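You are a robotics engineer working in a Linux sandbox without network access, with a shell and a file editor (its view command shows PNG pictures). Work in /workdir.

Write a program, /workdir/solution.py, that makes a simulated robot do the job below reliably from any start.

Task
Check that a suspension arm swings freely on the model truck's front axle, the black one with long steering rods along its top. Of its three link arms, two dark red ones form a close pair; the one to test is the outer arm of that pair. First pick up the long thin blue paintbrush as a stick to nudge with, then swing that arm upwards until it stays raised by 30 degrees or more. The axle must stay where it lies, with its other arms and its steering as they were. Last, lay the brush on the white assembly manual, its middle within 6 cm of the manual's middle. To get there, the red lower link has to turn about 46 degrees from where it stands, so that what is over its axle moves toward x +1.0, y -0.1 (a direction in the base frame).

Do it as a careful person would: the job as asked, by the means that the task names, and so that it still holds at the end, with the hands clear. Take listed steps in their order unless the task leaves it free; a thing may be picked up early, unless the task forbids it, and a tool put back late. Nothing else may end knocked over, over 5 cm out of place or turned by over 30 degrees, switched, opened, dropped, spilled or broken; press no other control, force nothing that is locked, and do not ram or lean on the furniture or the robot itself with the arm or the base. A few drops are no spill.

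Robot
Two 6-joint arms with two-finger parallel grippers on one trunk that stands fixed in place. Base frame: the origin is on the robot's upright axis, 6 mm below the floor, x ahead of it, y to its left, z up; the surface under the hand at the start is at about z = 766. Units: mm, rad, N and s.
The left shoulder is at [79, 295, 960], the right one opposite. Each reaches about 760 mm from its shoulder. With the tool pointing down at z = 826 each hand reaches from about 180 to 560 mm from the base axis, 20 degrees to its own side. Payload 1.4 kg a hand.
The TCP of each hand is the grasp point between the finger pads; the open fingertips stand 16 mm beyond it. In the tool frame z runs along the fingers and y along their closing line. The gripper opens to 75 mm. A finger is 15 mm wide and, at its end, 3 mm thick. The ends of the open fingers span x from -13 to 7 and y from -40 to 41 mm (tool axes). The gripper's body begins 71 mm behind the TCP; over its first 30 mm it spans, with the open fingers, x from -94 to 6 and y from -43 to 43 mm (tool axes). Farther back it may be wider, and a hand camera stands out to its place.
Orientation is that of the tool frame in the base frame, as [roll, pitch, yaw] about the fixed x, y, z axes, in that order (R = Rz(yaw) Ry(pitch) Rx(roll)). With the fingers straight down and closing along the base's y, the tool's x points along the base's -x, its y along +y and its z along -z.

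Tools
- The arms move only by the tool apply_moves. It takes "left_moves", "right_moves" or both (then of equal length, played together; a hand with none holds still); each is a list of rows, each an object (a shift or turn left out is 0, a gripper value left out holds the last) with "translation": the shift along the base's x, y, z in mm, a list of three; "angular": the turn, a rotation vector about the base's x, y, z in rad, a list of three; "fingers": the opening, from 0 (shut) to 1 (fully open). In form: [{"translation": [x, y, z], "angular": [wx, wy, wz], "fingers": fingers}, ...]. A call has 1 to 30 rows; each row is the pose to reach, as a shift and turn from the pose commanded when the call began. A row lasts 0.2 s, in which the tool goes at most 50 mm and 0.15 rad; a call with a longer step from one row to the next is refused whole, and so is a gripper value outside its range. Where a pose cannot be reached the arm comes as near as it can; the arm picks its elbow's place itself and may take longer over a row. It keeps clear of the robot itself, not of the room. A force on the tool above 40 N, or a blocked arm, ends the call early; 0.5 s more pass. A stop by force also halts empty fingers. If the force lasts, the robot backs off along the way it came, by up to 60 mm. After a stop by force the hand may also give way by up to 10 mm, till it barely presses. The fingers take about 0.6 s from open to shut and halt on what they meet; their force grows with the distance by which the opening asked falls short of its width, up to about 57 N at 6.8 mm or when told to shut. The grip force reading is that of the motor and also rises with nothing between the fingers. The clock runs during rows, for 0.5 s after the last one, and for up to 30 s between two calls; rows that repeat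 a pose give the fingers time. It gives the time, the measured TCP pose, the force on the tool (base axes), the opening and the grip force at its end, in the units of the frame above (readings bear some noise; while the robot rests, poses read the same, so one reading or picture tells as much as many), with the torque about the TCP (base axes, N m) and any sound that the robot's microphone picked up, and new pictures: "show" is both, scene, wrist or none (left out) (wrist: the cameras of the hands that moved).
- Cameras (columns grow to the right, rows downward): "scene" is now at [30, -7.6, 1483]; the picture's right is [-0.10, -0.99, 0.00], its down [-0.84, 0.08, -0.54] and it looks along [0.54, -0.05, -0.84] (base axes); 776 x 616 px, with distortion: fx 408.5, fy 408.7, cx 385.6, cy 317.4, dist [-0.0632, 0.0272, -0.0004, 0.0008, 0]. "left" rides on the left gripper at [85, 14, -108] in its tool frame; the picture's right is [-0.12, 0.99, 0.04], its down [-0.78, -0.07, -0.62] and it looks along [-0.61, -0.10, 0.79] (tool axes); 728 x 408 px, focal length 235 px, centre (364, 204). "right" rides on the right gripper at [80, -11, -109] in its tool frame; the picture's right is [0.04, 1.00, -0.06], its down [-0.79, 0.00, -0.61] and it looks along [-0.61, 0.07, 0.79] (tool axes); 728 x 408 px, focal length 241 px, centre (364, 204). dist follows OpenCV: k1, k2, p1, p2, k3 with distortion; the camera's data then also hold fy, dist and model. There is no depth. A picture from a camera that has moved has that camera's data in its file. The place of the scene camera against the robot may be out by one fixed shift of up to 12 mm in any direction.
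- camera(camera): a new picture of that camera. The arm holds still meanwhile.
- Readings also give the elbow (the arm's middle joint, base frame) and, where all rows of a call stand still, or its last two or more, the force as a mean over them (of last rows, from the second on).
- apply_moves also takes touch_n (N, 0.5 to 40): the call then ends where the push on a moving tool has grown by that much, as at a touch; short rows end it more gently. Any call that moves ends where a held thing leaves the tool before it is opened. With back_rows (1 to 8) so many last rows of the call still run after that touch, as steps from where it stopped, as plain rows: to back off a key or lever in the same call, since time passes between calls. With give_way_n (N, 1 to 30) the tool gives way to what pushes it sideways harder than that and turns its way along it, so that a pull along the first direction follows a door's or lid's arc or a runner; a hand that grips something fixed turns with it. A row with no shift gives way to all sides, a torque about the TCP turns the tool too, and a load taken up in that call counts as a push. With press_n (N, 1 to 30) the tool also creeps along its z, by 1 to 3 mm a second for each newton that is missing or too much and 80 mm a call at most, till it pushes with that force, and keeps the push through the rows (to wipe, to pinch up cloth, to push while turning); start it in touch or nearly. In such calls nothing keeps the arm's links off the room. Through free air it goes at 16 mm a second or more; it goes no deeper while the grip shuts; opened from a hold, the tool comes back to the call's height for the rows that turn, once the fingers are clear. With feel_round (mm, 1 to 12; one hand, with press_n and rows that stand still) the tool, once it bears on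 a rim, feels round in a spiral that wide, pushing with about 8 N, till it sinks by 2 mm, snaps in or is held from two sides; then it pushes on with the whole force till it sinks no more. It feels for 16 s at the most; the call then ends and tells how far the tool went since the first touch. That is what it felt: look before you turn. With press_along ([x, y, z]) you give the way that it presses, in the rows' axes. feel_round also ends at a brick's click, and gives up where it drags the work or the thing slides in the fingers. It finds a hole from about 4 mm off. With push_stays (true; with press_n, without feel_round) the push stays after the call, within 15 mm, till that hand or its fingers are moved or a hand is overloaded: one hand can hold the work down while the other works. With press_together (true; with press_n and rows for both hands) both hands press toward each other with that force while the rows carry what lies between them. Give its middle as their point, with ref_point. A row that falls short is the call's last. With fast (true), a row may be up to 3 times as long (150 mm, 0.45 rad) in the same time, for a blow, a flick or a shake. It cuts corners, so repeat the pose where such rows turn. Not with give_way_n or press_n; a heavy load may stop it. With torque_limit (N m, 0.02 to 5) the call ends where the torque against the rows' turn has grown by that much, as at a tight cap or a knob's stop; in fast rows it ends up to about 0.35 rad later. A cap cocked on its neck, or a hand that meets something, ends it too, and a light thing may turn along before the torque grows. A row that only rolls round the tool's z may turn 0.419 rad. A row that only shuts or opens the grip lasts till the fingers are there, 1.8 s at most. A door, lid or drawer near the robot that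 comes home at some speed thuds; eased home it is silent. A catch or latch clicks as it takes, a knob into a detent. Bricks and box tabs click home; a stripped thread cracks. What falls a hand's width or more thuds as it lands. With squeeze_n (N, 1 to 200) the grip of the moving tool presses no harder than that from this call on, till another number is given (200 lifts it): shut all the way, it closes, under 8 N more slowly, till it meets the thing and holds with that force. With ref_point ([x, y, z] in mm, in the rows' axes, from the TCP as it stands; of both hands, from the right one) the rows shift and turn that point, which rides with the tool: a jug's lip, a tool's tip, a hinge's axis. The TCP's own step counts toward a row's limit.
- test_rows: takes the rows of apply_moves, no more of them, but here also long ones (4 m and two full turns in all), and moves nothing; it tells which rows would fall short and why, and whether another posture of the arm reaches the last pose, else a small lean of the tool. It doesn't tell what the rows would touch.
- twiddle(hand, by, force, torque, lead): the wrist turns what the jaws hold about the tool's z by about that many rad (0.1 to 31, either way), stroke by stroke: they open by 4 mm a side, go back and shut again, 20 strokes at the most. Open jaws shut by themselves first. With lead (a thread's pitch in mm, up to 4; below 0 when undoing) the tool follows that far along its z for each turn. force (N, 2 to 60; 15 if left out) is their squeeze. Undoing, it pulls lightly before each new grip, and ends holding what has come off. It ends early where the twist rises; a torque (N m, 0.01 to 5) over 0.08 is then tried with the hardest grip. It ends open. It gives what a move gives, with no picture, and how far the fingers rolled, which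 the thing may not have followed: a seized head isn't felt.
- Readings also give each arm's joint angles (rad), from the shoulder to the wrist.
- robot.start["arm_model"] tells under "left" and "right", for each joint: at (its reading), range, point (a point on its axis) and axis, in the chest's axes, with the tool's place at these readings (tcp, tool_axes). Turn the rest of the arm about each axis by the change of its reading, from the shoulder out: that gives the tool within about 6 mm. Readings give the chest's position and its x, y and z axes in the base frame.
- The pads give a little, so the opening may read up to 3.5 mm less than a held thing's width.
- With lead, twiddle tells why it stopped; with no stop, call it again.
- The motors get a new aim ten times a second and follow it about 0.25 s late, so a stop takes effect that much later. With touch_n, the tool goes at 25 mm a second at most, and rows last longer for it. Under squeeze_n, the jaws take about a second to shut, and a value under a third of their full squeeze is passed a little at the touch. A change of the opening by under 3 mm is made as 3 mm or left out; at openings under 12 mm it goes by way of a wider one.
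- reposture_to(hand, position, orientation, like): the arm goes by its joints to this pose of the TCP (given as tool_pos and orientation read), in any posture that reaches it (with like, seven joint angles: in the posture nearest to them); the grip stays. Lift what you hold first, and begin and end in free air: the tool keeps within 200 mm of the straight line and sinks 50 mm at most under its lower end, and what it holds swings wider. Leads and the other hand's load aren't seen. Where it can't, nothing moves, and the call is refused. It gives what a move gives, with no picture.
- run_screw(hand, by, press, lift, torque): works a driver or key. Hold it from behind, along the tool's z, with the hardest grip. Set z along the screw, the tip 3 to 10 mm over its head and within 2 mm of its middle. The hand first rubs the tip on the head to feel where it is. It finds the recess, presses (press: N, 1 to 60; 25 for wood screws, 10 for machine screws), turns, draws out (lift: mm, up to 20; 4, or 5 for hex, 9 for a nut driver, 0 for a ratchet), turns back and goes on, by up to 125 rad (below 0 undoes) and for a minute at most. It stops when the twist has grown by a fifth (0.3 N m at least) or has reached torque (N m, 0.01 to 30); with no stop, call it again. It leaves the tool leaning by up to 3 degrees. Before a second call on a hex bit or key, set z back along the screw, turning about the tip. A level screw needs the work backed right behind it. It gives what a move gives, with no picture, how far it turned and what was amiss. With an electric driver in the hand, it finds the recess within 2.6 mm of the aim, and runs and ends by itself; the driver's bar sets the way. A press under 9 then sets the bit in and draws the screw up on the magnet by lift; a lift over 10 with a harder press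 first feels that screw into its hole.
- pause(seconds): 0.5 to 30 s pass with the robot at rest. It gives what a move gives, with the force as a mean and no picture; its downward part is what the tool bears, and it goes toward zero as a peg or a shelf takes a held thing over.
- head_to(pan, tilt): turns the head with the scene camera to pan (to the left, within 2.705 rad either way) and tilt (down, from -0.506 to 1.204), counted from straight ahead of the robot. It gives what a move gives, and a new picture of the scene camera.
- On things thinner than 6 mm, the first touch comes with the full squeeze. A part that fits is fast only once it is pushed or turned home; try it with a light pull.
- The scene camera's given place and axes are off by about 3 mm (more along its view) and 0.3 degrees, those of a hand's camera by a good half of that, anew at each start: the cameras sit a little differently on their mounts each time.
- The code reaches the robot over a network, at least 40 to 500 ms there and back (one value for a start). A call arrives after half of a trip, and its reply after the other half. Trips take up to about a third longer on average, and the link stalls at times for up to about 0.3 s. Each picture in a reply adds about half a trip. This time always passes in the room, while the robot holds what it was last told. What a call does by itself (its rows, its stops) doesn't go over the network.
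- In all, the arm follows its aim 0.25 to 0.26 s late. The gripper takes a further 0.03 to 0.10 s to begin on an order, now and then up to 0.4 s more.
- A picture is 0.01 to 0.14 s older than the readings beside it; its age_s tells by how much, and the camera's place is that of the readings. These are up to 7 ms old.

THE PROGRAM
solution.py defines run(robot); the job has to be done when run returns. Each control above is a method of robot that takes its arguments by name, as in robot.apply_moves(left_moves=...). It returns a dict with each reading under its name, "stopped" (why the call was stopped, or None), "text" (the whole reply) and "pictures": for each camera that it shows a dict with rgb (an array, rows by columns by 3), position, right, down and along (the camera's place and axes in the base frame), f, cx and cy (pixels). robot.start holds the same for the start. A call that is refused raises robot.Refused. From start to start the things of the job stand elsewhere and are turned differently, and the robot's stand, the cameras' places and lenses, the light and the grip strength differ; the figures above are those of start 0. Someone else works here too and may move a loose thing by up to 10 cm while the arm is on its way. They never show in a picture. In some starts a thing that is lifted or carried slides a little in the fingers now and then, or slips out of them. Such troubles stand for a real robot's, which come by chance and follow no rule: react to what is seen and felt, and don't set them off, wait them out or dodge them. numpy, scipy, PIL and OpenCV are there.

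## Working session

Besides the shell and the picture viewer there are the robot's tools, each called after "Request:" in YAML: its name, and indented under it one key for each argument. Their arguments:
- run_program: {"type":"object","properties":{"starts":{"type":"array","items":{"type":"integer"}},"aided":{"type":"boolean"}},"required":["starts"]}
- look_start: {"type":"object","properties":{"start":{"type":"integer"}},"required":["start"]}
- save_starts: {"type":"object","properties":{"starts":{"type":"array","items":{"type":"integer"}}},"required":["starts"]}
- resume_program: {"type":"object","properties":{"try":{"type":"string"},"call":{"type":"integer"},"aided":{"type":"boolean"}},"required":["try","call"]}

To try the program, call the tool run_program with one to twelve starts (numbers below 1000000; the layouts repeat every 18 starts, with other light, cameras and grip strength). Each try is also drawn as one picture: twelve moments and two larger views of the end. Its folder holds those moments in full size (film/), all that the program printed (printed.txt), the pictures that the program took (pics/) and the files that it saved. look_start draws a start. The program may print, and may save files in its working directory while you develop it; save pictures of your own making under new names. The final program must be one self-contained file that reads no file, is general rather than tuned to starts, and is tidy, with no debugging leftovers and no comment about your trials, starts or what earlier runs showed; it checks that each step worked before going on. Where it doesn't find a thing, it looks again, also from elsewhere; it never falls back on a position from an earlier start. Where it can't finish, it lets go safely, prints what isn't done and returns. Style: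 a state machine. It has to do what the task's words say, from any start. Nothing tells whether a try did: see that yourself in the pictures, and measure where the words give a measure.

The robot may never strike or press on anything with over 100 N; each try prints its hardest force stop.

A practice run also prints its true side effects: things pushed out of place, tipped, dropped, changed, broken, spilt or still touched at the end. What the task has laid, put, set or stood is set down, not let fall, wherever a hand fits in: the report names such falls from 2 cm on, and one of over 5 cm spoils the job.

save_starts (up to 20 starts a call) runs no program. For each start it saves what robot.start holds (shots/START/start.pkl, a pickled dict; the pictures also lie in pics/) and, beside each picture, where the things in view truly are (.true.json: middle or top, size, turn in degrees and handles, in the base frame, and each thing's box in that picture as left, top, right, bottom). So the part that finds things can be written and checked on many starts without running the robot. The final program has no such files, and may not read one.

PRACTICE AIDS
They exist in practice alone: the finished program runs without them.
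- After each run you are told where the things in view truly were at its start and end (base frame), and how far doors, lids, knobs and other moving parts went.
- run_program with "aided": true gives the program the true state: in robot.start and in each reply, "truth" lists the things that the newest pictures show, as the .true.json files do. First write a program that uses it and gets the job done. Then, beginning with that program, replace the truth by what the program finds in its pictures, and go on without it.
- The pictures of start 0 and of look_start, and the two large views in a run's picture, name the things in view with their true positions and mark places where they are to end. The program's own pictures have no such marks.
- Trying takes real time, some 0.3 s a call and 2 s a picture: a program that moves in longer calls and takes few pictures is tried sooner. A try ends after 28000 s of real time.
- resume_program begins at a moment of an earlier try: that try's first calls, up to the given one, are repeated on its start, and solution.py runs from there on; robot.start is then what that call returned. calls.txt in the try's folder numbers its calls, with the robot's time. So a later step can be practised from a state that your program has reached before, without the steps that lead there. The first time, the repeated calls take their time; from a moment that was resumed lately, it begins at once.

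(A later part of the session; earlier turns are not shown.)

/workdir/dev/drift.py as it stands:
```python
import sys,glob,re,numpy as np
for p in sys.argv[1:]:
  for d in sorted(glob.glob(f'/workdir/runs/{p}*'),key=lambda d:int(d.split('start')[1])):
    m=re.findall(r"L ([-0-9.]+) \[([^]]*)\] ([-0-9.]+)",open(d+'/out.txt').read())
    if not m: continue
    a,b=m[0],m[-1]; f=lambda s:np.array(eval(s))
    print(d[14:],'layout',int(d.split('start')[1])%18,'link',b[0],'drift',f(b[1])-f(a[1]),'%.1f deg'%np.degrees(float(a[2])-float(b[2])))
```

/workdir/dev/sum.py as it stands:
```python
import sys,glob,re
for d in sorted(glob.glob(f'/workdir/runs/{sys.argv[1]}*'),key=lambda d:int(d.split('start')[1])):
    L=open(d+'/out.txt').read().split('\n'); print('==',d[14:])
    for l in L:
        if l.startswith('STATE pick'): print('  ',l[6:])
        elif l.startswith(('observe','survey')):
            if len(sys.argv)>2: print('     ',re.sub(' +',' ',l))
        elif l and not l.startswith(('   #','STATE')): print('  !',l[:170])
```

```bash
cd /workdir && python dev/sum.py 018 v | cut -c1-150; python dev/drift.py 018
```

```text
== 018_start75
   pick_up left d118 False lean 0 0 op36  brush [228.4  35.4 768.7] 83
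   pick_up left d76 True lean 20 0.0 op36 stick brush [283.3 140.2 767.9] -97
      survey tip [ 8.8 -60.3 101.2] slope 27 raised 0.2 out 74.0 TRUE tip [ 10.4 -56.1 93.5] slope 28 raised 0.0
      observe tip [-51.8 -18.1 49.9] slope 44 raised 0.2 out 72.7 TRUE tip [-50. -15. 44.5] slope 46 raised 0.0
      observe tip [-54. 1.4 23. ] slope 43 raised 0.2 out 73.0 TRUE tip [-52.6 4.4 19. ] slope 45 raised 0.0
      observe tip [-52.7 15.7 1.7] slope 25 raised 0.2 out 73.0 TRUE tip [-52. 16.4 1. ] slope 24 raised 0.0
      observe tip [-53.1 5.5 1.6] slope 23 raised 0.2 out 73.0 TRUE tip [-52.1 5.8 1. ] slope 21 raised 0.0
      observe tip [-51.1 0.6 1.6] slope 22 raised 0.1 out 73.0 TRUE tip [-50.1 1.6 1. ] slope 20 raised 0.0
      observe tip [-53.5 -4. 1.9] slope 19 raised 0.1 out 72.8 TRUE tip [-53.2 -3. 1. ] slope 17 raised 0.0
      observe tip [-53.6 -5.3 11.9] slope 16 raised 9.8 out 72.7 TRUE tip [-51.3 -4.7 11. ] slope 14 raised 10.1
      observe tip [-49.5 -3.3 27.1] slope 16 raised 25.2 out 72.5 TRUE tip [-46.3 -3. 26. ] slope 13 raised 26.5
      observe tip [-40. -2. 40.1] slope 16 raised 43.1 out 72.5 TRUE tip [-36.2 -1.2 36.5] slope 14 raised 43.8
      survey tip [ -6.4 -64.8 127. ] slope 3 raised 45.8 out 72.5 TRUE tip [ -5. -64.1 119. ] slope 3 raised 45.6
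   pick_up right d118 False lean 0 0 op36  brush [291.8  -3.5 766.9] -77
  ! Done: the arm stays raised by 46 degrees, and the brush lies 14 mm from the manual's middle.
== 018_start76
   pick_up left d118 False lean 0 0 op36  brush [364.2  37.1 768.7] 115
   pick_up left d62 True lean 20 0.0 op36 stick brush [280.5 151.9 765.6] -99
      survey tip [ -9. -56.1 92.9] slope 22 raised 0.0 out 60.5 TRUE tip [-10.1 -56.1 98. ] slope 15 raised 0.0
      observe tip [-48.9 -23.3 46.6] slope 53 raised 0.0 out 60.0 TRUE tip [-48.3 -27.6 51. ] slope 45 raised 0.0
      observe tip [-56.9 -2.6 20.2] slope 53 raised 0.0 out 60.0 TRUE tip [-56.2 -8.3 26. ] slope 45 raised 0.0
      observe tip [-51.9 16.9 3.3] slope 38 raised 0.0 out 59.8 TRUE tip [-50.9 19.1 2. ] slope 40 raised 0.0
      observe tip [-52.5 9.2 2.6] slope 38 raised 0.0 out 59.8 TRUE tip [-51. 10.6 2. ] slope 38 raised 0.0
      observe tip [-50.8 4. 1.7] slope 36 raised 0.0 out 59.8 TRUE tip [-50.4 5.1 1. ] slope 37 raised 0.0
      observe tip [-51.3 -0.2 2.4] slope 36 raised 0.0 out 59.0 TRUE tip [-49.8 -0.2 1.5] slope 36 raised 0.3
      observe tip [-51.4 0. 1.6] slope 36 raised 0.0 out 59.0 TRUE tip [-49.2 0.5 1. ] slope 36 raised 0.6
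      observe tip [-51.2 -1.1 1.5] slope 35 raised 0.1 out 59.0 TRUE tip [-49.4 -1.6 1. ] slope 36 raised 1.2
      observe tip [-48.2 -3.6 16.2] slope 25 raised 13.5 out 58.7 TRUE tip [-47.5 -0.7 14. ] slope 26 raised 16.2
      observe tip [-46.6 -2.2 25.7] slope 16 raised 23.4 out 58.7 TRUE tip [-43.4 -0.7 23. ] slope 18 raised 25.5
      observe tip [-37.5 -2.4 39. ] slope 16 raised 44.3 out 58.7 TRUE tip [-34.5 -1.8 36.5] slope 17 raised 45.6
      survey tip [-16.4 -65.3 115.3] slope 5 raised 45.9 out 58.7 TRUE tip [-12.9 -64.2 108. ] slope 7 raised 46.1
   pick_up right d118 False lean 0 0 op36  brush [282.9  19.6 765. ] -79
  ! Done: the arm stays raised by 46 degrees, and the brush lies 7 mm from the manual's middle.
== 018_start77
   pick_up left d55 True lean 20 0.0 op36 stick brush [266.2 -85.1 768.7] -127
      survey tip [ 12.8 -55.6 119.1] slope 17 raised 0.2 out 48.5 TRUE tip [ 12.4 -53.4 119.5] slope 15 raised 0.0
      observe tip [-54.7 -23.5 34.4] slope 43 raised 0.2 out 47.0 TRUE tip [-53. -22.9 35. ] slope 41 raised 0.0
      observe tip [-56.2 -0.6 21.3] slope 43 raised 0.1 out 46.7 TRUE tip [-56.1 -0.2 21.5] slope 41 raised 0.0
      observe tip [-51.4 19.2 2.3] slope 32 raised 0.1 out 46.7 TRUE tip [-50.6 20.7 1.5] slope 31 raised 0.0
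      observe tip [-51.4 5.3 1.7] slope 32 raised 0.1 out 46.7 TRUE tip [-49.9 5.8 2. ] slope 30 raised 0.0
      observe tip [-50.7 -0.1 1.9] slope 32 raised 0.1 out 46.7 TRUE tip [-49.3 0.5 1.5] slope 30 raised 0.0
      observe tip [-50. -0.8 2.1] slope 31 raised 0.1 out 46.2 TRUE tip [-49.2 -0.7 2. ] slope 30 raised 0.0
      observe tip [-45.8 -1.9 17.8] slope 20 raised 13.4 out 46.2 TRUE tip [-43.2 1.5 15. ] slope 20 raised 16.5
      observe tip [-41.8 0.8 30.3] slope 16 raised 28.2 out 46.2 TRUE tip [-37.6 3.7 26. ] slope 16 raised 31.7
      observe tip [-32.3 0.7 41.8] slope 16 raised 47.7 out 46.2 TRUE tip [-28.6 3.1 35. ] slope 15 raised 49.6
      survey tip [ -6.6 -58.4 118.4] slope 7 raised 49.2 out 46.2 TRUE tip [ -3.2 -56.8 112. ] slope 7 raised 49.8
   pick_up right d118 False lean 0 0 op36  brush [287.3  -5.4 768.1] -76
  ! Done: the arm stays raised by 50 degrees, and the brush lies 18 mm from the manual's middle.
018_start75 layout 3 link 44.8 drift [-1.  0.  0.] 1.1 deg
018_start76 layout 4 link 45.3 drift [-6. -3.  0.] 6.9 deg
018_start77 layout 5 link 49.0 drift [-2. -1.  0.] 2.3 deg
```

```bash
cd /workdir && ls && wc -l src/*.py && cat dev/mk.sh && cat src/f_nudge.py
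```

```text
dev
pics
runs
shots
solution.py
src
start0
summ.py
  162 src/a_base.py
  135 src/b_brush.py
  194 src/c_axle.py
   41 src/d_manual.py
  208 src/e_arm.py
  233 src/f_nudge.py
  360 src/g_job.py
   49 src/z_debug.py
 1382 total
cd /workdir; cat src/a_base.py src/b_brush.py $(ls src/c_*.py src/d_*.py 2>/dev/null) src/e_arm.py "$@" src/z_debug.py > solution.py

# --------------------------------------------------------------------------- nudging the link

LEVER = 53.0                   # how far from the hinge the brush goes under the link
LINK_SIDE = 2.6                # the link's y there
OVERLAP = 6.0                  # how far the point is to go past the link's middle
POINT_RADIUS = 1.5
RIM_HEIGHT = 23.0              # what the brush and the fingers clear beside the axle
CLEAR_HEIGHT = 95.0            # above the raised link
PRESS_ANGLE = 23.0             # degrees by which the table makes the brush pivot, so that it surely touches
LIGHT_SQUEEZE = 10.0           # N; under it the brush pivots easily in the pads
RAISE_TO = 47.0


def cluttered(camera, axle, points):
    """Where something lies on the white mat about the axle, for a grid of points."""
    mat = np.percentile(camera.sample(level_grid((-40, 140), (-120, 60), 0, 6) + axle.origin).mean(axis=2), 80)
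    return (camera.sample(points).mean(axis=2) < 0.4 * mat) & (axle.local(points)[..., 0] > -80)


def ways_in(camera, axle, stick_out):
    """Directions (axle frame) and slopes at which the brush clears what lies beside the link, the freest first."""
    spot = np.array([-LEVER, LINK_SIDE, 3.0])
    steps = np.arange(16.0, stick_out + 36.0)
    ways = []
    for direction in range(240, 276, 5):
        lane = grid(spot, -heading(direction), steps, heading(direction + 90), np.arange(-6.0, 6.1, 2.0))
        taken = cluttered(camera, axle, axle.world(lane)).any(axis=1)
        free = steps[taken.argmax()] if taken.any() else steps[-1]
        slope = np.degrees(np.arctan2(RIM_HEIGHT, free + OVERLAP))
        if free < stick_out + 25:
            slope = max(slope, np.degrees(np.arcsin((RIM_HEIGHT + 7) / stick_out)))
        ways.append((free - 0.4 * abs(direction - 270), direction, float(np.clip(slope, 20, 31))))
    return [way[1:] for way in sorted(ways, reverse=True)]


class AxleView:
    """Keeps the tool's pose in the axle's frame: readings carry it along, the hand's pictures correct it."""

    def __init__(self, arm, axle):
        self.arm, self.frame, self.raised = arm, axle.axes, axle.raised
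        self.shift, self.twist = -at_height(axle.origin, arm.table_z) @ axle.axes, np.eye(3)
        self.direction = 270

    @property
    def position(self):
        return self.arm.position @ self.frame + self.shift

    @property
    def axes(self):
        return self.twist @ self.frame.T @ self.arm.axes

    def for_arm(self, position, axes):
        return self.frame @ (position - self.shift), self.frame @ self.twist.T @ axes

    def picture(self):
        """A new picture, with the camera told in the tool frame."""
        return self.arm.look().in_frame(*self.arm.pose)

    def from_axle(self, camera):
        return camera.in_frame(-self.axes.T @ self.position, self.axes.T)

    def accept(self, seen):
        self.shift = self.shift + seen.local(self.position) - self.position
        self.twist, self.raised = seen.axes.T @ self.twist, seen.raised

    def lookout(self, offset=(0, 0, 0)):
        """The arm's pose over the axle tube from which its camera sees the red links beside the fingers."""
        mount = self.arm.mount
        ray = mount.ray((mount.centre[0], 85))
        axes = tool_axes(self.direction, -20 - np.degrees(np.arctan2(ray[0], ray[2])), -16)
        eye = np.add((15, -15, 15), offset) - 235 * axes @ ray
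        return self.for_arm(eye - axes @ mount.position, axes)

    def survey(self):
        """From above, measure where the axle lies and how far the link is raised."""
        for offset in ((0, 0, 0), (20, -20, 5), (-25, 15, 10), (-100, -10, 10)):
            pose = self.lookout(offset)
            if self.arm.room(*pose) > 0:
                self.arm.move(pose, speed=120)
                guess = Axle(np.zeros(3), np.eye(3), self.raised)
                seen = measure_axle(self.from_axle(self.picture()), guess)
                if seen is not None:
                    self.accept(seen)
                    return self.raised
        raise StepFailed("the hand's camera does not find the red links")


class Nudge(AxleView):
    """Guides the point of the held brush under the link and lifts it, by the hand's own camera.

    The brush pivots in the pads under a light push, so lowering the hand keeps its point down on the table.
    """

    def __init__(self, arm, axle, slant):
        super().__init__(arm, axle)
        self.aim_axes, self.low_slope = self.axes, 0.0
        self.slant, self.stick_out, self.side = slant, 0.0, 0.0
        self.measure_point(self.picture())

    @property
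    def point(self):
        return self.position + self.axes @ self.point_in_tool(self.slant)

    @property
    def slope(self):
        return self.slant - np.degrees(np.arcsin(self.axes[2, 0]))

    def point_in_tool(self, slant):
        return GRIP_POINT + self.stick_out * slanting(slant) + [0.0, self.side, 0.0]

    def keep_above_table(self):
        while self.point[2] < POINT_RADIUS and self.slant > -30:
            self.slant -= 0.2

    def measure_point(self, camera, near_link=False):
        """See how far the point sticks out, unless the link may be hiding it."""
        pixel = held_point(camera, self.slant)
        if pixel is None:
            raise StepFailed("the brush's point does not stick out of the fingers")
        if near_link:
            view = self.from_axle(camera)
            rod = swung(OUTER_RED, self.raised)
            if abs(unit(np.cross(view.ray(pixel), rod[1] - rod[0])) @ (view.position - rod[0])) < 6:
                return
        normal, ray = slanting(self.slant + 90), camera.ray(pixel)
        point = camera.position + ray * ((GRIP_POINT - camera.position) @ normal) / (ray @ normal)
        self.stick_out, self.side = (point - GRIP_POINT) @ slanting(self.slant), point[1]
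        if self.stick_out < 42 or not camera.sees(point + 4 * slanting(self.slant)):
            raise StepFailed("the brush has slid too far in the fingers")

    def observe(self, doubts=(2.0, 0.6, 0.1), swing=0.0):
        """Correct the pose by a picture; `swing` is the angle by which the link has presumably been moved."""
        camera = self.picture()
        seen = fit_axle(self.from_axle(camera), Axle(np.zeros(3), np.eye(3), self.raised + swing), *doubts)
        if seen is None:
            raise StepFailed("the link is not where it should be")
        self.accept(seen)
        self.keep_above_table()
        self.measure_point(camera, near_link=self.point[2] < self.beside_link()[2] + 10)

    def pose(self, point, slope=None):
        """The arm's pose that brings the brush's point to a place; with `slope`, pressed down to that slope."""
        slant = self.slant if slope is None else slope + np.degrees(np.arcsin(self.aim_axes[2, 0]))
        return self.for_arm(point - self.aim_axes @ self.point_in_tool(slant), self.aim_axes)

    def go(self, *poses, **options):
        self.arm.move(*poses, **options)
        if not self.arm.holding:
            raise StepFailed("the brush has slipped out of the fingers")
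        self.keep_above_table()

    def face(self, direction, slope):
        """Take this way in for the brush, and tell whether the arm can work from it."""
        self.direction, self.low_slope = direction, slope
        self.aim_axes = tool_axes(direction, max(self.slant - slope - PRESS_ANGLE, -36.0))
        poses = self.lookout(), self.pose((-LEVER, -OVERLAP, 0), slope), self.pose((-30, -OVERLAP, 50), slope)
        return all(self.arm.room(*pose) > 0.06 for pose in poses)

    def beside_link(self):
        return swung(HINGE + [-LEVER, LINK_SIDE + 10, 1.3], self.raised)

    def land(self):
        """Set the point on the table beside the link.

        The camera cannot tell how far off the point is, so the point comes in along its line of sight.
        """
        spot = self.beside_link()
        back = self.aim_axes @ unit(self.arm.mount.position - self.point_in_tool(self.slant))
        hover = spot + 45 * back + [0, -8, 5]
        self.go(self.pose(at_height(hover, max(hover[2], 75))), self.pose(hover), speed=80)
        self.observe(doubts=(5.0, 2.0, 0.1))
        self.go(self.pose(spot + 20 * back), speed=40)
        self.arm.grip(0, LIGHT_SQUEEZE)
        self.observe()
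        arc = [self.pose(spot, slope) for slope in np.linspace(self.slope, self.low_slope + 3, 4)]
        down = self.pose(at_height(spot, POINT_RADIUS) - heading(90), self.low_slope + 3)
        self.go(*arc, down, speed=25, touching=True)
        self.observe()

    def slide_under(self):
        """Slide the point along the table under the link, as the hand sinks a little more."""
        x, link_at, lag = self.beside_link()[0], self.shift[1], 0.0
        for _ in range(8):
            if self.point[1] < LINK_SIDE - OVERLAP / 2:
                return
            if self.shift[1] - link_at > 8:
                raise StepFailed("the brush pushes the link aside")
            y = max(LINK_SIDE - OVERLAP, min(self.point[1] - 5.5, LINK_SIDE + 2)) - lag
            self.go(self.pose((x, y, POINT_RADIUS), max(self.low_slope, self.slope - 2)), speed=18, touching=True)
            lag = np.clip(self.point[1] - y, 0.0, 4.0)
            self.observe()
        raise StepFailed("the brush does not get under the link")

    def lift(self):
        """Carry the link up along its arc, a stretch at a time. The brush levels off, lest it push the axle aside."""
        start, steep, (x, y, _) = self.raised, self.aim_axes, self.point
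        lever, y = -x / np.cos(np.radians(start)), min(y, LINK_SIDE - 0.75 * OVERLAP)
        spare_slope = max(self.slope - 16, 0.0)

        def under_link(angle):
            self.aim_axes = steep @ turn([0, np.radians(min(spare_slope, 0.7 * angle)), 0])
            return self.pose((-lever * np.cos(np.radians(max(angle, start))), y,
                              POINT_RADIUS + lever * np.sin(np.radians(angle))))

        self.arm.grip(0)
        for _ in range(8):
            angle = np.degrees(np.arcsin(np.clip((self.point[2] - POINT_RADIUS) / lever, 0.0, 0.9)))
            if self.raised > RAISE_TO - 4:
                return
            if self.raised < angle - 12:
                raise StepFailed("the link does not follow the brush")
            goal = angle + np.clip(0.7 * (RAISE_TO - self.raised), 2.5, 15.0)
            self.go(*map(under_link, np.linspace(angle, goal, 4)[1:]), speed=25)
            self.observe(doubts=(2.0, 0.6, 8.0), swing=max(goal - max(angle, start), 0.0))

    def withdraw(self):
        """Draw the point out sideways, so that it can rise without touching the link, and rise."""
        x, y, z = self.point
        if z < self.beside_link()[2] + 10:
            y = max(y, LINK_SIDE + 16)
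            self.arm.move(self.pose((x, y, max(z, 3.0))), speed=30, touching=True)
        self.arm.move(self.pose((x - 10, y, CLEAR_HEIGHT)), speed=80)

    def attempt(self):
        """Slide under the link and lift it once. The hand always ends clear of the link."""
        try:
            self.land()
            self.slide_under()
            self.lift()
        finally:
            self.arm.grip(0)
            self.withdraw()
```

```bash
cd /workdir && cat src/g_job.py
```

```text
# --------------------------------------------------------------------------- taking and carrying the brush

LANE_X = 285.0                 # the middle of the bare strip of table between the robot and the mat
LANE_Y = {"left": (20.0, 260.0), "right": (-260.0, -20.0)}
MAT_X = 420.0                  # beyond this, things stand on the table
LOOK_HEIGHT, HOVER_HEIGHT, CARRY_HEIGHT = 70.0, 28.0, 30.0


@dataclass(frozen=True)
class Grasp:
    """How a hand holds the brush: how far from the point, whether the tool's x faces the point, and its tilt."""
    arm: Arm
    distance: float
    faces_point: bool
    lean: float = 0.0
    bank: float = 0.0
    opening: float = PICK_OPENING

    def centred_pose(self, brush, height):
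        """The tool's pose over a lying brush, with its lowest fingertip `height` above the table."""
        axes = tool_axes(azimuth(-brush.along if self.faces_point else brush.along), self.lean, self.bank)
        z = self.arm.table_z + height - (FINGERTIP @ axes[2]).min()
        return at_height(brush.at(self.distance) - axes @ GRIP_POINT, z), axes

    def stand_gap(self, brush, height=-12.0):
        return self.arm.stand_gap(*self.centred_pose(brush, height), self.opening)

    def pose(self, brush, height):
        """The centred pose, or one a little beside it where the stand is in the way."""
        position, axes = self.centred_pose(brush, height)
        return position + np.clip(1 - self.stand_gap(brush), 0, 23) * heading(0), axes

    def likeness(self, other):
        """How much two grasps have in common, from 0 to 1."""
        if (self.arm, self.faces_point) != (other.arm, other.faces_point):
            return 0.0
        return np.mean([True, self.distance == other.distance, self.lean == other.lean, self.bank == other.bank])

    @property
    def middle(self):
        """The brush's middle in the tool frame."""
        return GRIP_POINT + slanting(self.lean) * (self.distance - BRUSH_LENGTH / 2) * (1 if self.faces_point else -1)

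    def in_lane(self, position, axes):
        """This pose, shifted so that the brush is over the bare strip, where it can be turned freely."""
        x, y, _ = position + axes @ self.middle
        return position + [LANE_X - x, np.clip(y, *LANE_Y[self.arm.name]) - y, 0.0], axes

    def reaches(self, brush, room=0.08, gap=6.0):
        """Whether the hand gets to the brush and from there to the bare strip, with so much to spare."""
        lane = self.in_lane(*self.pose(brush, CARRY_HEIGHT))
        if self.stand_gap(brush) < gap or self.arm.stand_gap(*lane, self.opening) < 6:
            return False
        return all(self.arm.room(*pose) > room for pose in (self.pose(brush, -12), self.pose(brush, LOOK_HEIGHT), lane))

    def hangs_over_things(self, brush):
        x, _, z = self.arm.corners(*self.pose(brush, 0), self.opening)[4:].T
        return np.any((x > MAT_X) & (z < self.arm.table_z + 72))

    def carry(self, pose):
        """Carry the brush low over the table to a pose."""
        ends = self.in_lane(*self.arm.pose), self.in_lane(*pose)
        way = [axes for _, axes in self.arm.joint_way(*ends)]
        middles = np.linspace(*[position + axes @ self.middle for position, axes in ends], len(way))
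        self.arm.move(*[(middle - axes @ self.middle, axes) for middle, axes in zip(middles, way)], pose, speed=140)

    def first_place(self, places):
        """The first of these places where the brush can be laid, and the grasp rolled about the brush for it."""
        options = itertools.product(range(len(places)), (0, 12, -12, 22, -22, 32, -32))
        for rank, bank in sorted(options, key=lambda option: option[0] + 3 * abs(option[1])):
            grasp = replace(self, bank=bank)
            if grasp.reaches(places[rank]):
                return grasp, places[rank]
        return None


def stick_grasp(arm, brush, **spare):
    """The grasp that leaves as much of the point sticking out as the hand's camera sees, or None."""
    for lean in (20, 14):
        distance = max([52] + [d for d in range(52, 84)
                               if arm.mount.sees(GRIP_POINT + slanting(lean - PRESS_ANGLE) * (d + 14), 4)])
        grasp = Grasp(arm, distance, True, lean)
        if grasp.reaches(brush, **spare) and not grasp.hangs_over_things(brush):
            return grasp
    return None


def carrying_grasps(arms):
    """All grasps for carrying, each with how awkward it is."""
    tilts = itertools.product((0, 15, -15, 30, -30), (0, 10, -10, 18, -18, 26, -26))
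    for (rank, arm), distance, faces_point, (lean, bank) in itertools.product(
            enumerate(arms), (118, 100, 140, 80, 160, 62, 182, 45, 200, 32, 20), (True, False), tilts):
        awkward = 0.3 * rank + abs(distance - 118) / 40 + abs(lean) / 20 + (bank / 12) ** 2
        yield Grasp(arm, distance, faces_point, lean, bank), awkward
        yield Grasp(arm, distance, faces_point, lean, bank, NARROW_OPENING), awkward + 2


def places_for_stick(arm):
    """Places from which this hand can take the brush as a stick."""
    places = [Brush.centred((LANE_X, y), pointing) for y in (140, 70)
              for pointing in sorted(range(40, 260, 10), key=lambda pointing: abs(pointing - 110))]
    return [place for place in places if stick_grasp(arm, place, room=0.2, gap=20)]


def places_between_hands():
    return [Brush.centred((LANE_X, 10), pointing) for pointing in (100, 260, 280, 80, 130, 230, 310, 50, 180, 0)]


def places_on_manual(arm, manual):
    """Places on the manual, from its very middle and along its length to a little nearer to the arm."""
    nearer = unit(at_height(arm.base - manual.middle, 0))
    options = sorted(itertools.product((0, 15, 30), range(-90, 90, 15)), key=lambda o: o[0] + abs(o[1]) / 4)
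    return [Brush.centred(manual.middle + nearer * shift, manual.direction + skew + flip)
            for shift, skew in options for flip in (0, 180)]


# --------------------------------------------------------------------------- the job

BRUSH_ZONE = (120, 720), (-520, 620)
AXLE_ZONE = (200, 1000), (-400, 700)
MANUAL_ZONE = (330, 680), (-400, 0)
PARKED = {"left": (np.array([270.0, 470.0, 980.0]), tool_axes(205)),
          "right": (np.array([270.0, -470.0, 980.0]), tool_axes(155))}
HEAD_POSES = (0.0, 1.0), (0.3, 0.9), (-0.3, 0.9), (0.0, 0.7)
SEARCH_POSES = (("left", (290, 120, 910), 80), ("right", (290, -120, 910), 280),
                ("left", (380, 330, 930), 180), ("right", (380, -250, 930), 180))
RAISED_ENOUGH = 35.0                           # degrees; the job asks for 30
LAID_WELL = 42.0                               # mm; the job allows 60
MOST_FAILURES, MOST_PICKS = 14, 20


class Job:
    """The state machine. Each state is a method that returns the next one, or raises StepFailed."""

    def __init__(self, robot):
        self.rig = Rig(robot)
        self.left, self.right = self.rig.left, self.rig.right
        self.scene = self.axle = self.manual = self.brush = None
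        self.raised = 0.0          # the link's angle as last measured
        self.grasp = None          # the grasp in use
        self.tried = []            # the grasps tried since the brush was last lifted
        self.places = None         # where the brush is to be laid; None while it serves as a stick
        self.laid = False
        self.failures = self.picks = 0

    def run(self):
        state = self.look_round
        while state is not None:
            try:
                state = state()
            except StepFailed as failure:
                print(f"{state.__name__}: {failure}")
                self.failures += 1
                state = self.recover if self.failures < MOST_FAILURES else self.give_up

    # ---- looking

    def park(self, but=None):
        for arm in (self.left, self.right):
            if arm is not but and np.linalg.norm(arm.position - PARKED[arm.name][0]) > 25:
                arm.travel(PARKED[arm.name])

    def views(self):
        """The latest picture of the scene, then others from elsewhere."""
        yield self.scene
        for head in HEAD_POSES[1:]:
            yield self.rig.look(*head)
        for name, position, direction in SEARCH_POSES:
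            arm = getattr(self, name)
            arm.grip(NARROW_OPENING)
            arm.travel((np.array(position, float), tool_axes(direction)))
            camera = arm.look()
            self.park()
            yield camera

    def search(self, what, find, height, zone):
        for camera in self.views():
            found = find(camera, (self.left.table_z + self.right.table_z) / 2 + height, *zone)
            if found is not None:
                return found
        raise StepFailed(f"the {what} is nowhere to be seen")

    def crowding(self, distance):
        """How much of the fingers' room beside the brush, so far from its point, other things take up."""
        beside = np.r_[-30:-10:3, 12:31:3]
        points = grid(self.brush.at(distance), self.brush.along, np.arange(-18, 19, 3),
                      np.cross(UP, self.brush.along), beside)
        return float(cluttered(self.scene, self.axle, points).mean())

    # ---- states

    def look_round(self):
        self.park()
        self.scene = self.rig.look(*HEAD_POSES[0])
        self.brush = self.search("brush", find_brush, BRUSH_RADIUS, BRUSH_ZONE)
        self.laid = False
        if self.raised < RAISED_ENOUGH:
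            self.axle = self.search("axle", functools.partial(find_axle, raised=self.raised), 0.0, AXLE_ZONE)
            return self.choose_grasp
        self.manual = self.search("manual", find_manual, BRUSH_RADIUS, MANUAL_ZONE)
        self.laid = flat_distance(self.brush.middle, self.manual.middle) < LAID_WELL
        return self.check_link if self.laid else self.choose_grasp

    def choose_grasp(self):
        """Take the brush as a stick, or else by the soundest grasp that brings it to where it is needed next."""
        if self.raised < RAISED_ENOUGH:
            self.grasp, self.places = stick_grasp(self.left, self.brush), None
            if self.grasp and self.tried.count(self.grasp) < 2 and self.crowding(self.grasp.distance) < 0.02:
                return self.pick_up
            ready = places_for_stick(self.left)
            places = {self.left: ready, self.right: ready + places_between_hands()}
        else:
            places = {self.right: places_on_manual(self.right, self.manual) + places_between_hands(),
                      self.left: places_between_hands()}
        crowding = functools.cache(self.crowding)

        def cost(option):
            grasp, awkward = option
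            cramped = np.clip(14 - grasp.stand_gap(self.brush, -30), 0, 14) / 12 - min(grasp.stand_gap(self.brush), 0)
            return awkward + cramped + 12 * crowding(grasp.distance) + sum(map(grasp.likeness, self.tried))

        for grasp, _ in sorted(carrying_grasps(places), key=cost):
            # A brush close to the stand may lie farther from it than it seems from here.
            if (grasp.reaches(self.brush, gap=-20.0) and not grasp.hangs_over_things(self.brush)
                    and grasp.first_place(places[grasp.arm])):
                self.grasp, self.places = grasp, places[grasp.arm]
                return self.pick_up
        raise StepFailed("neither hand reaches the brush")

    def pick_up(self):
        self.picks += 1
        if self.picks > MOST_PICKS:
            return self.give_up
        arm = self.grasp.arm
        self.tried.append(self.grasp)
        self.park(but=arm)
        if not self.straddle():
            return self.choose_grasp
        arm.grip(0)
        if arm.holding:
            arm.rise(CARRY_HEIGHT, speed=50, touching=True)
        if not arm.holding:
            arm.grip(NARROW_OPENING)
            raise StepFailed("the fingers have not caught the brush")
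        self.tried.clear()
        return self.raise_link if self.places is None else self.put_down

    def straddle(self):
        """Bring the open fingers down on both sides of the brush, looking again at each height.

        False if the brush turns out to lie where this grasp does not reach.
        """
        grasp, arm = self.grasp, self.grasp.arm
        heights = [LOOK_HEIGHT, HOVER_HEIGHT + (20 if self.crowding(grasp.distance) > 0.1 else 0), 0.0]
        level, ground = 0, arm.table_z
        arm.grip(grasp.opening)
        arm.travel(grasp.pose(self.brush, LOOK_HEIGHT))
        for _ in range(12):
            seen = find_brush(arm.look(), ground + BRUSH_RADIUS, *BRUSH_ZONE, self.brush)
            if seen is None:
                raise StepFailed("the hand's camera does not find the brush")
            same_way_round, self.brush = seen.along @ self.brush.along > 0, seen
            if not (same_way_round and grasp.reaches(seen, room=0.0, gap=-3.0)):
                return False
            position, axes = grasp.pose(seen, heights[level])
            miss = np.abs(np.array([seen.along, np.cross(UP, seen.along)]) @ (position - arm.position))
            skew = np.degrees(np.linalg.norm(turn_vector(axes @ arm.axes.T)))
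            near = miss[0] < (6 if self.places is None else 12) and miss[1] < grasp.opening / 5 and skew < 8
            if level == 2 and near:
                arm.table_z = ground
                arm.rise(-8, touching=True)
                return True
            if level == 1 and near:
                level, ground = 2, arm.touch_down(*grasp.pose(seen, 0))
            else:
                if level == 2:
                    arm.rise(heights[1], speed=80, touching=True)
                level = 0 if miss.max() > 30 else 1
                arm.move(grasp.pose(seen, heights[level]), speed=100)
        raise StepFailed("the fingers do not come to stand beside the brush")

    def raise_link(self):
        nudge = Nudge(self.left, replace(self.axle, raised=self.raised), self.grasp.lean)
        if not any(nudge.face(*way) for way in ways_in(self.scene, self.axle, nudge.stick_out)):
            raise StepFailed("the left hand does not reach the link")
        self.grasp.carry(nudge.lookout())
        self.raised = nudge.survey()
        if self.raised < RAISED_ENOUGH:
            try:
                nudge.attempt()
            except StepFailed as failure:
                print(f"raise_link: {failure}")
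            self.grasp = replace(self.grasp, distance=nudge.stick_out, lean=nudge.slant)
            self.raised = nudge.survey()
        if self.raised < RAISED_ENOUGH:
            raise StepFailed("the link is not raised enough")
        self.places = places_between_hands()
        return self.put_down

    def put_down(self):
        found = self.grasp.first_place(self.places)
        if found is None:
            raise StepFailed("there is no place within reach to lay the brush")
        grasp, place = found
        grasp.carry(grasp.pose(place, CARRY_HEIGHT))
        if not grasp.arm.holding:
            raise StepFailed("the brush has slipped out of the fingers")
        self.let_go(grasp.arm, grasp.pose(place, 4))
        return self.look_round

    @staticmethod
    def let_go(arm, pose):
        """Set the brush down by touch, ease off, open the fingers and rise."""
        arm.touch_down(*pose)
        arm.rise(1.0, touching=True)
        arm.grip(24)
        arm.rise(60, speed=80)

    def check_link(self):
        view = AxleView(self.left, replace(self.axle, raised=self.raised))
        self.left.grip(FULL_OPENING)
        self.left.travel(view.lookout())
        self.raised = view.survey()
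        self.park()
        if self.raised < RAISED_ENOUGH - 2:
            return self.look_round
        print(f"Done: the arm stays raised by {self.raised:.0f} degrees, and the brush lies "
              f"{flat_distance(self.brush.middle, self.manual.middle):.0f} mm from the manual's middle.")
        return None

    def recover(self):
        """Lay down what is held, bring the hands up, and start afresh from what is seen."""
        for arm in (self.left, self.right):
            if arm.position[2] < arm.table_z + 50:
                arm.rise(arm.table_z + 55 - arm.position[2], speed=60, touching=True)
        if self.grasp is not None and self.grasp.arm.holding:
            self.places = places_between_hands()
            return self.put_down
        return self.look_round

    def give_up(self):
        try:
            for arm in (self.left, self.right):
                if arm.holding:
                    position, axes = self.grasp.in_lane(*arm.pose)
                    arm.move((position, axes), speed=80)
                    self.let_go(arm, (at_height(position, arm.table_z + 25), axes))
            self.park()
        except StepFailed as failure:
            print(f"give_up: {failure}")
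        if self.raised < RAISED_ENOUGH:
            print("Not done: the outer red arm is not raised by 30 degrees.")
        if not self.laid:
            print("Not done: the brush does not lie on the manual.")
        return None


def run(robot):
    Job(robot).run()
```

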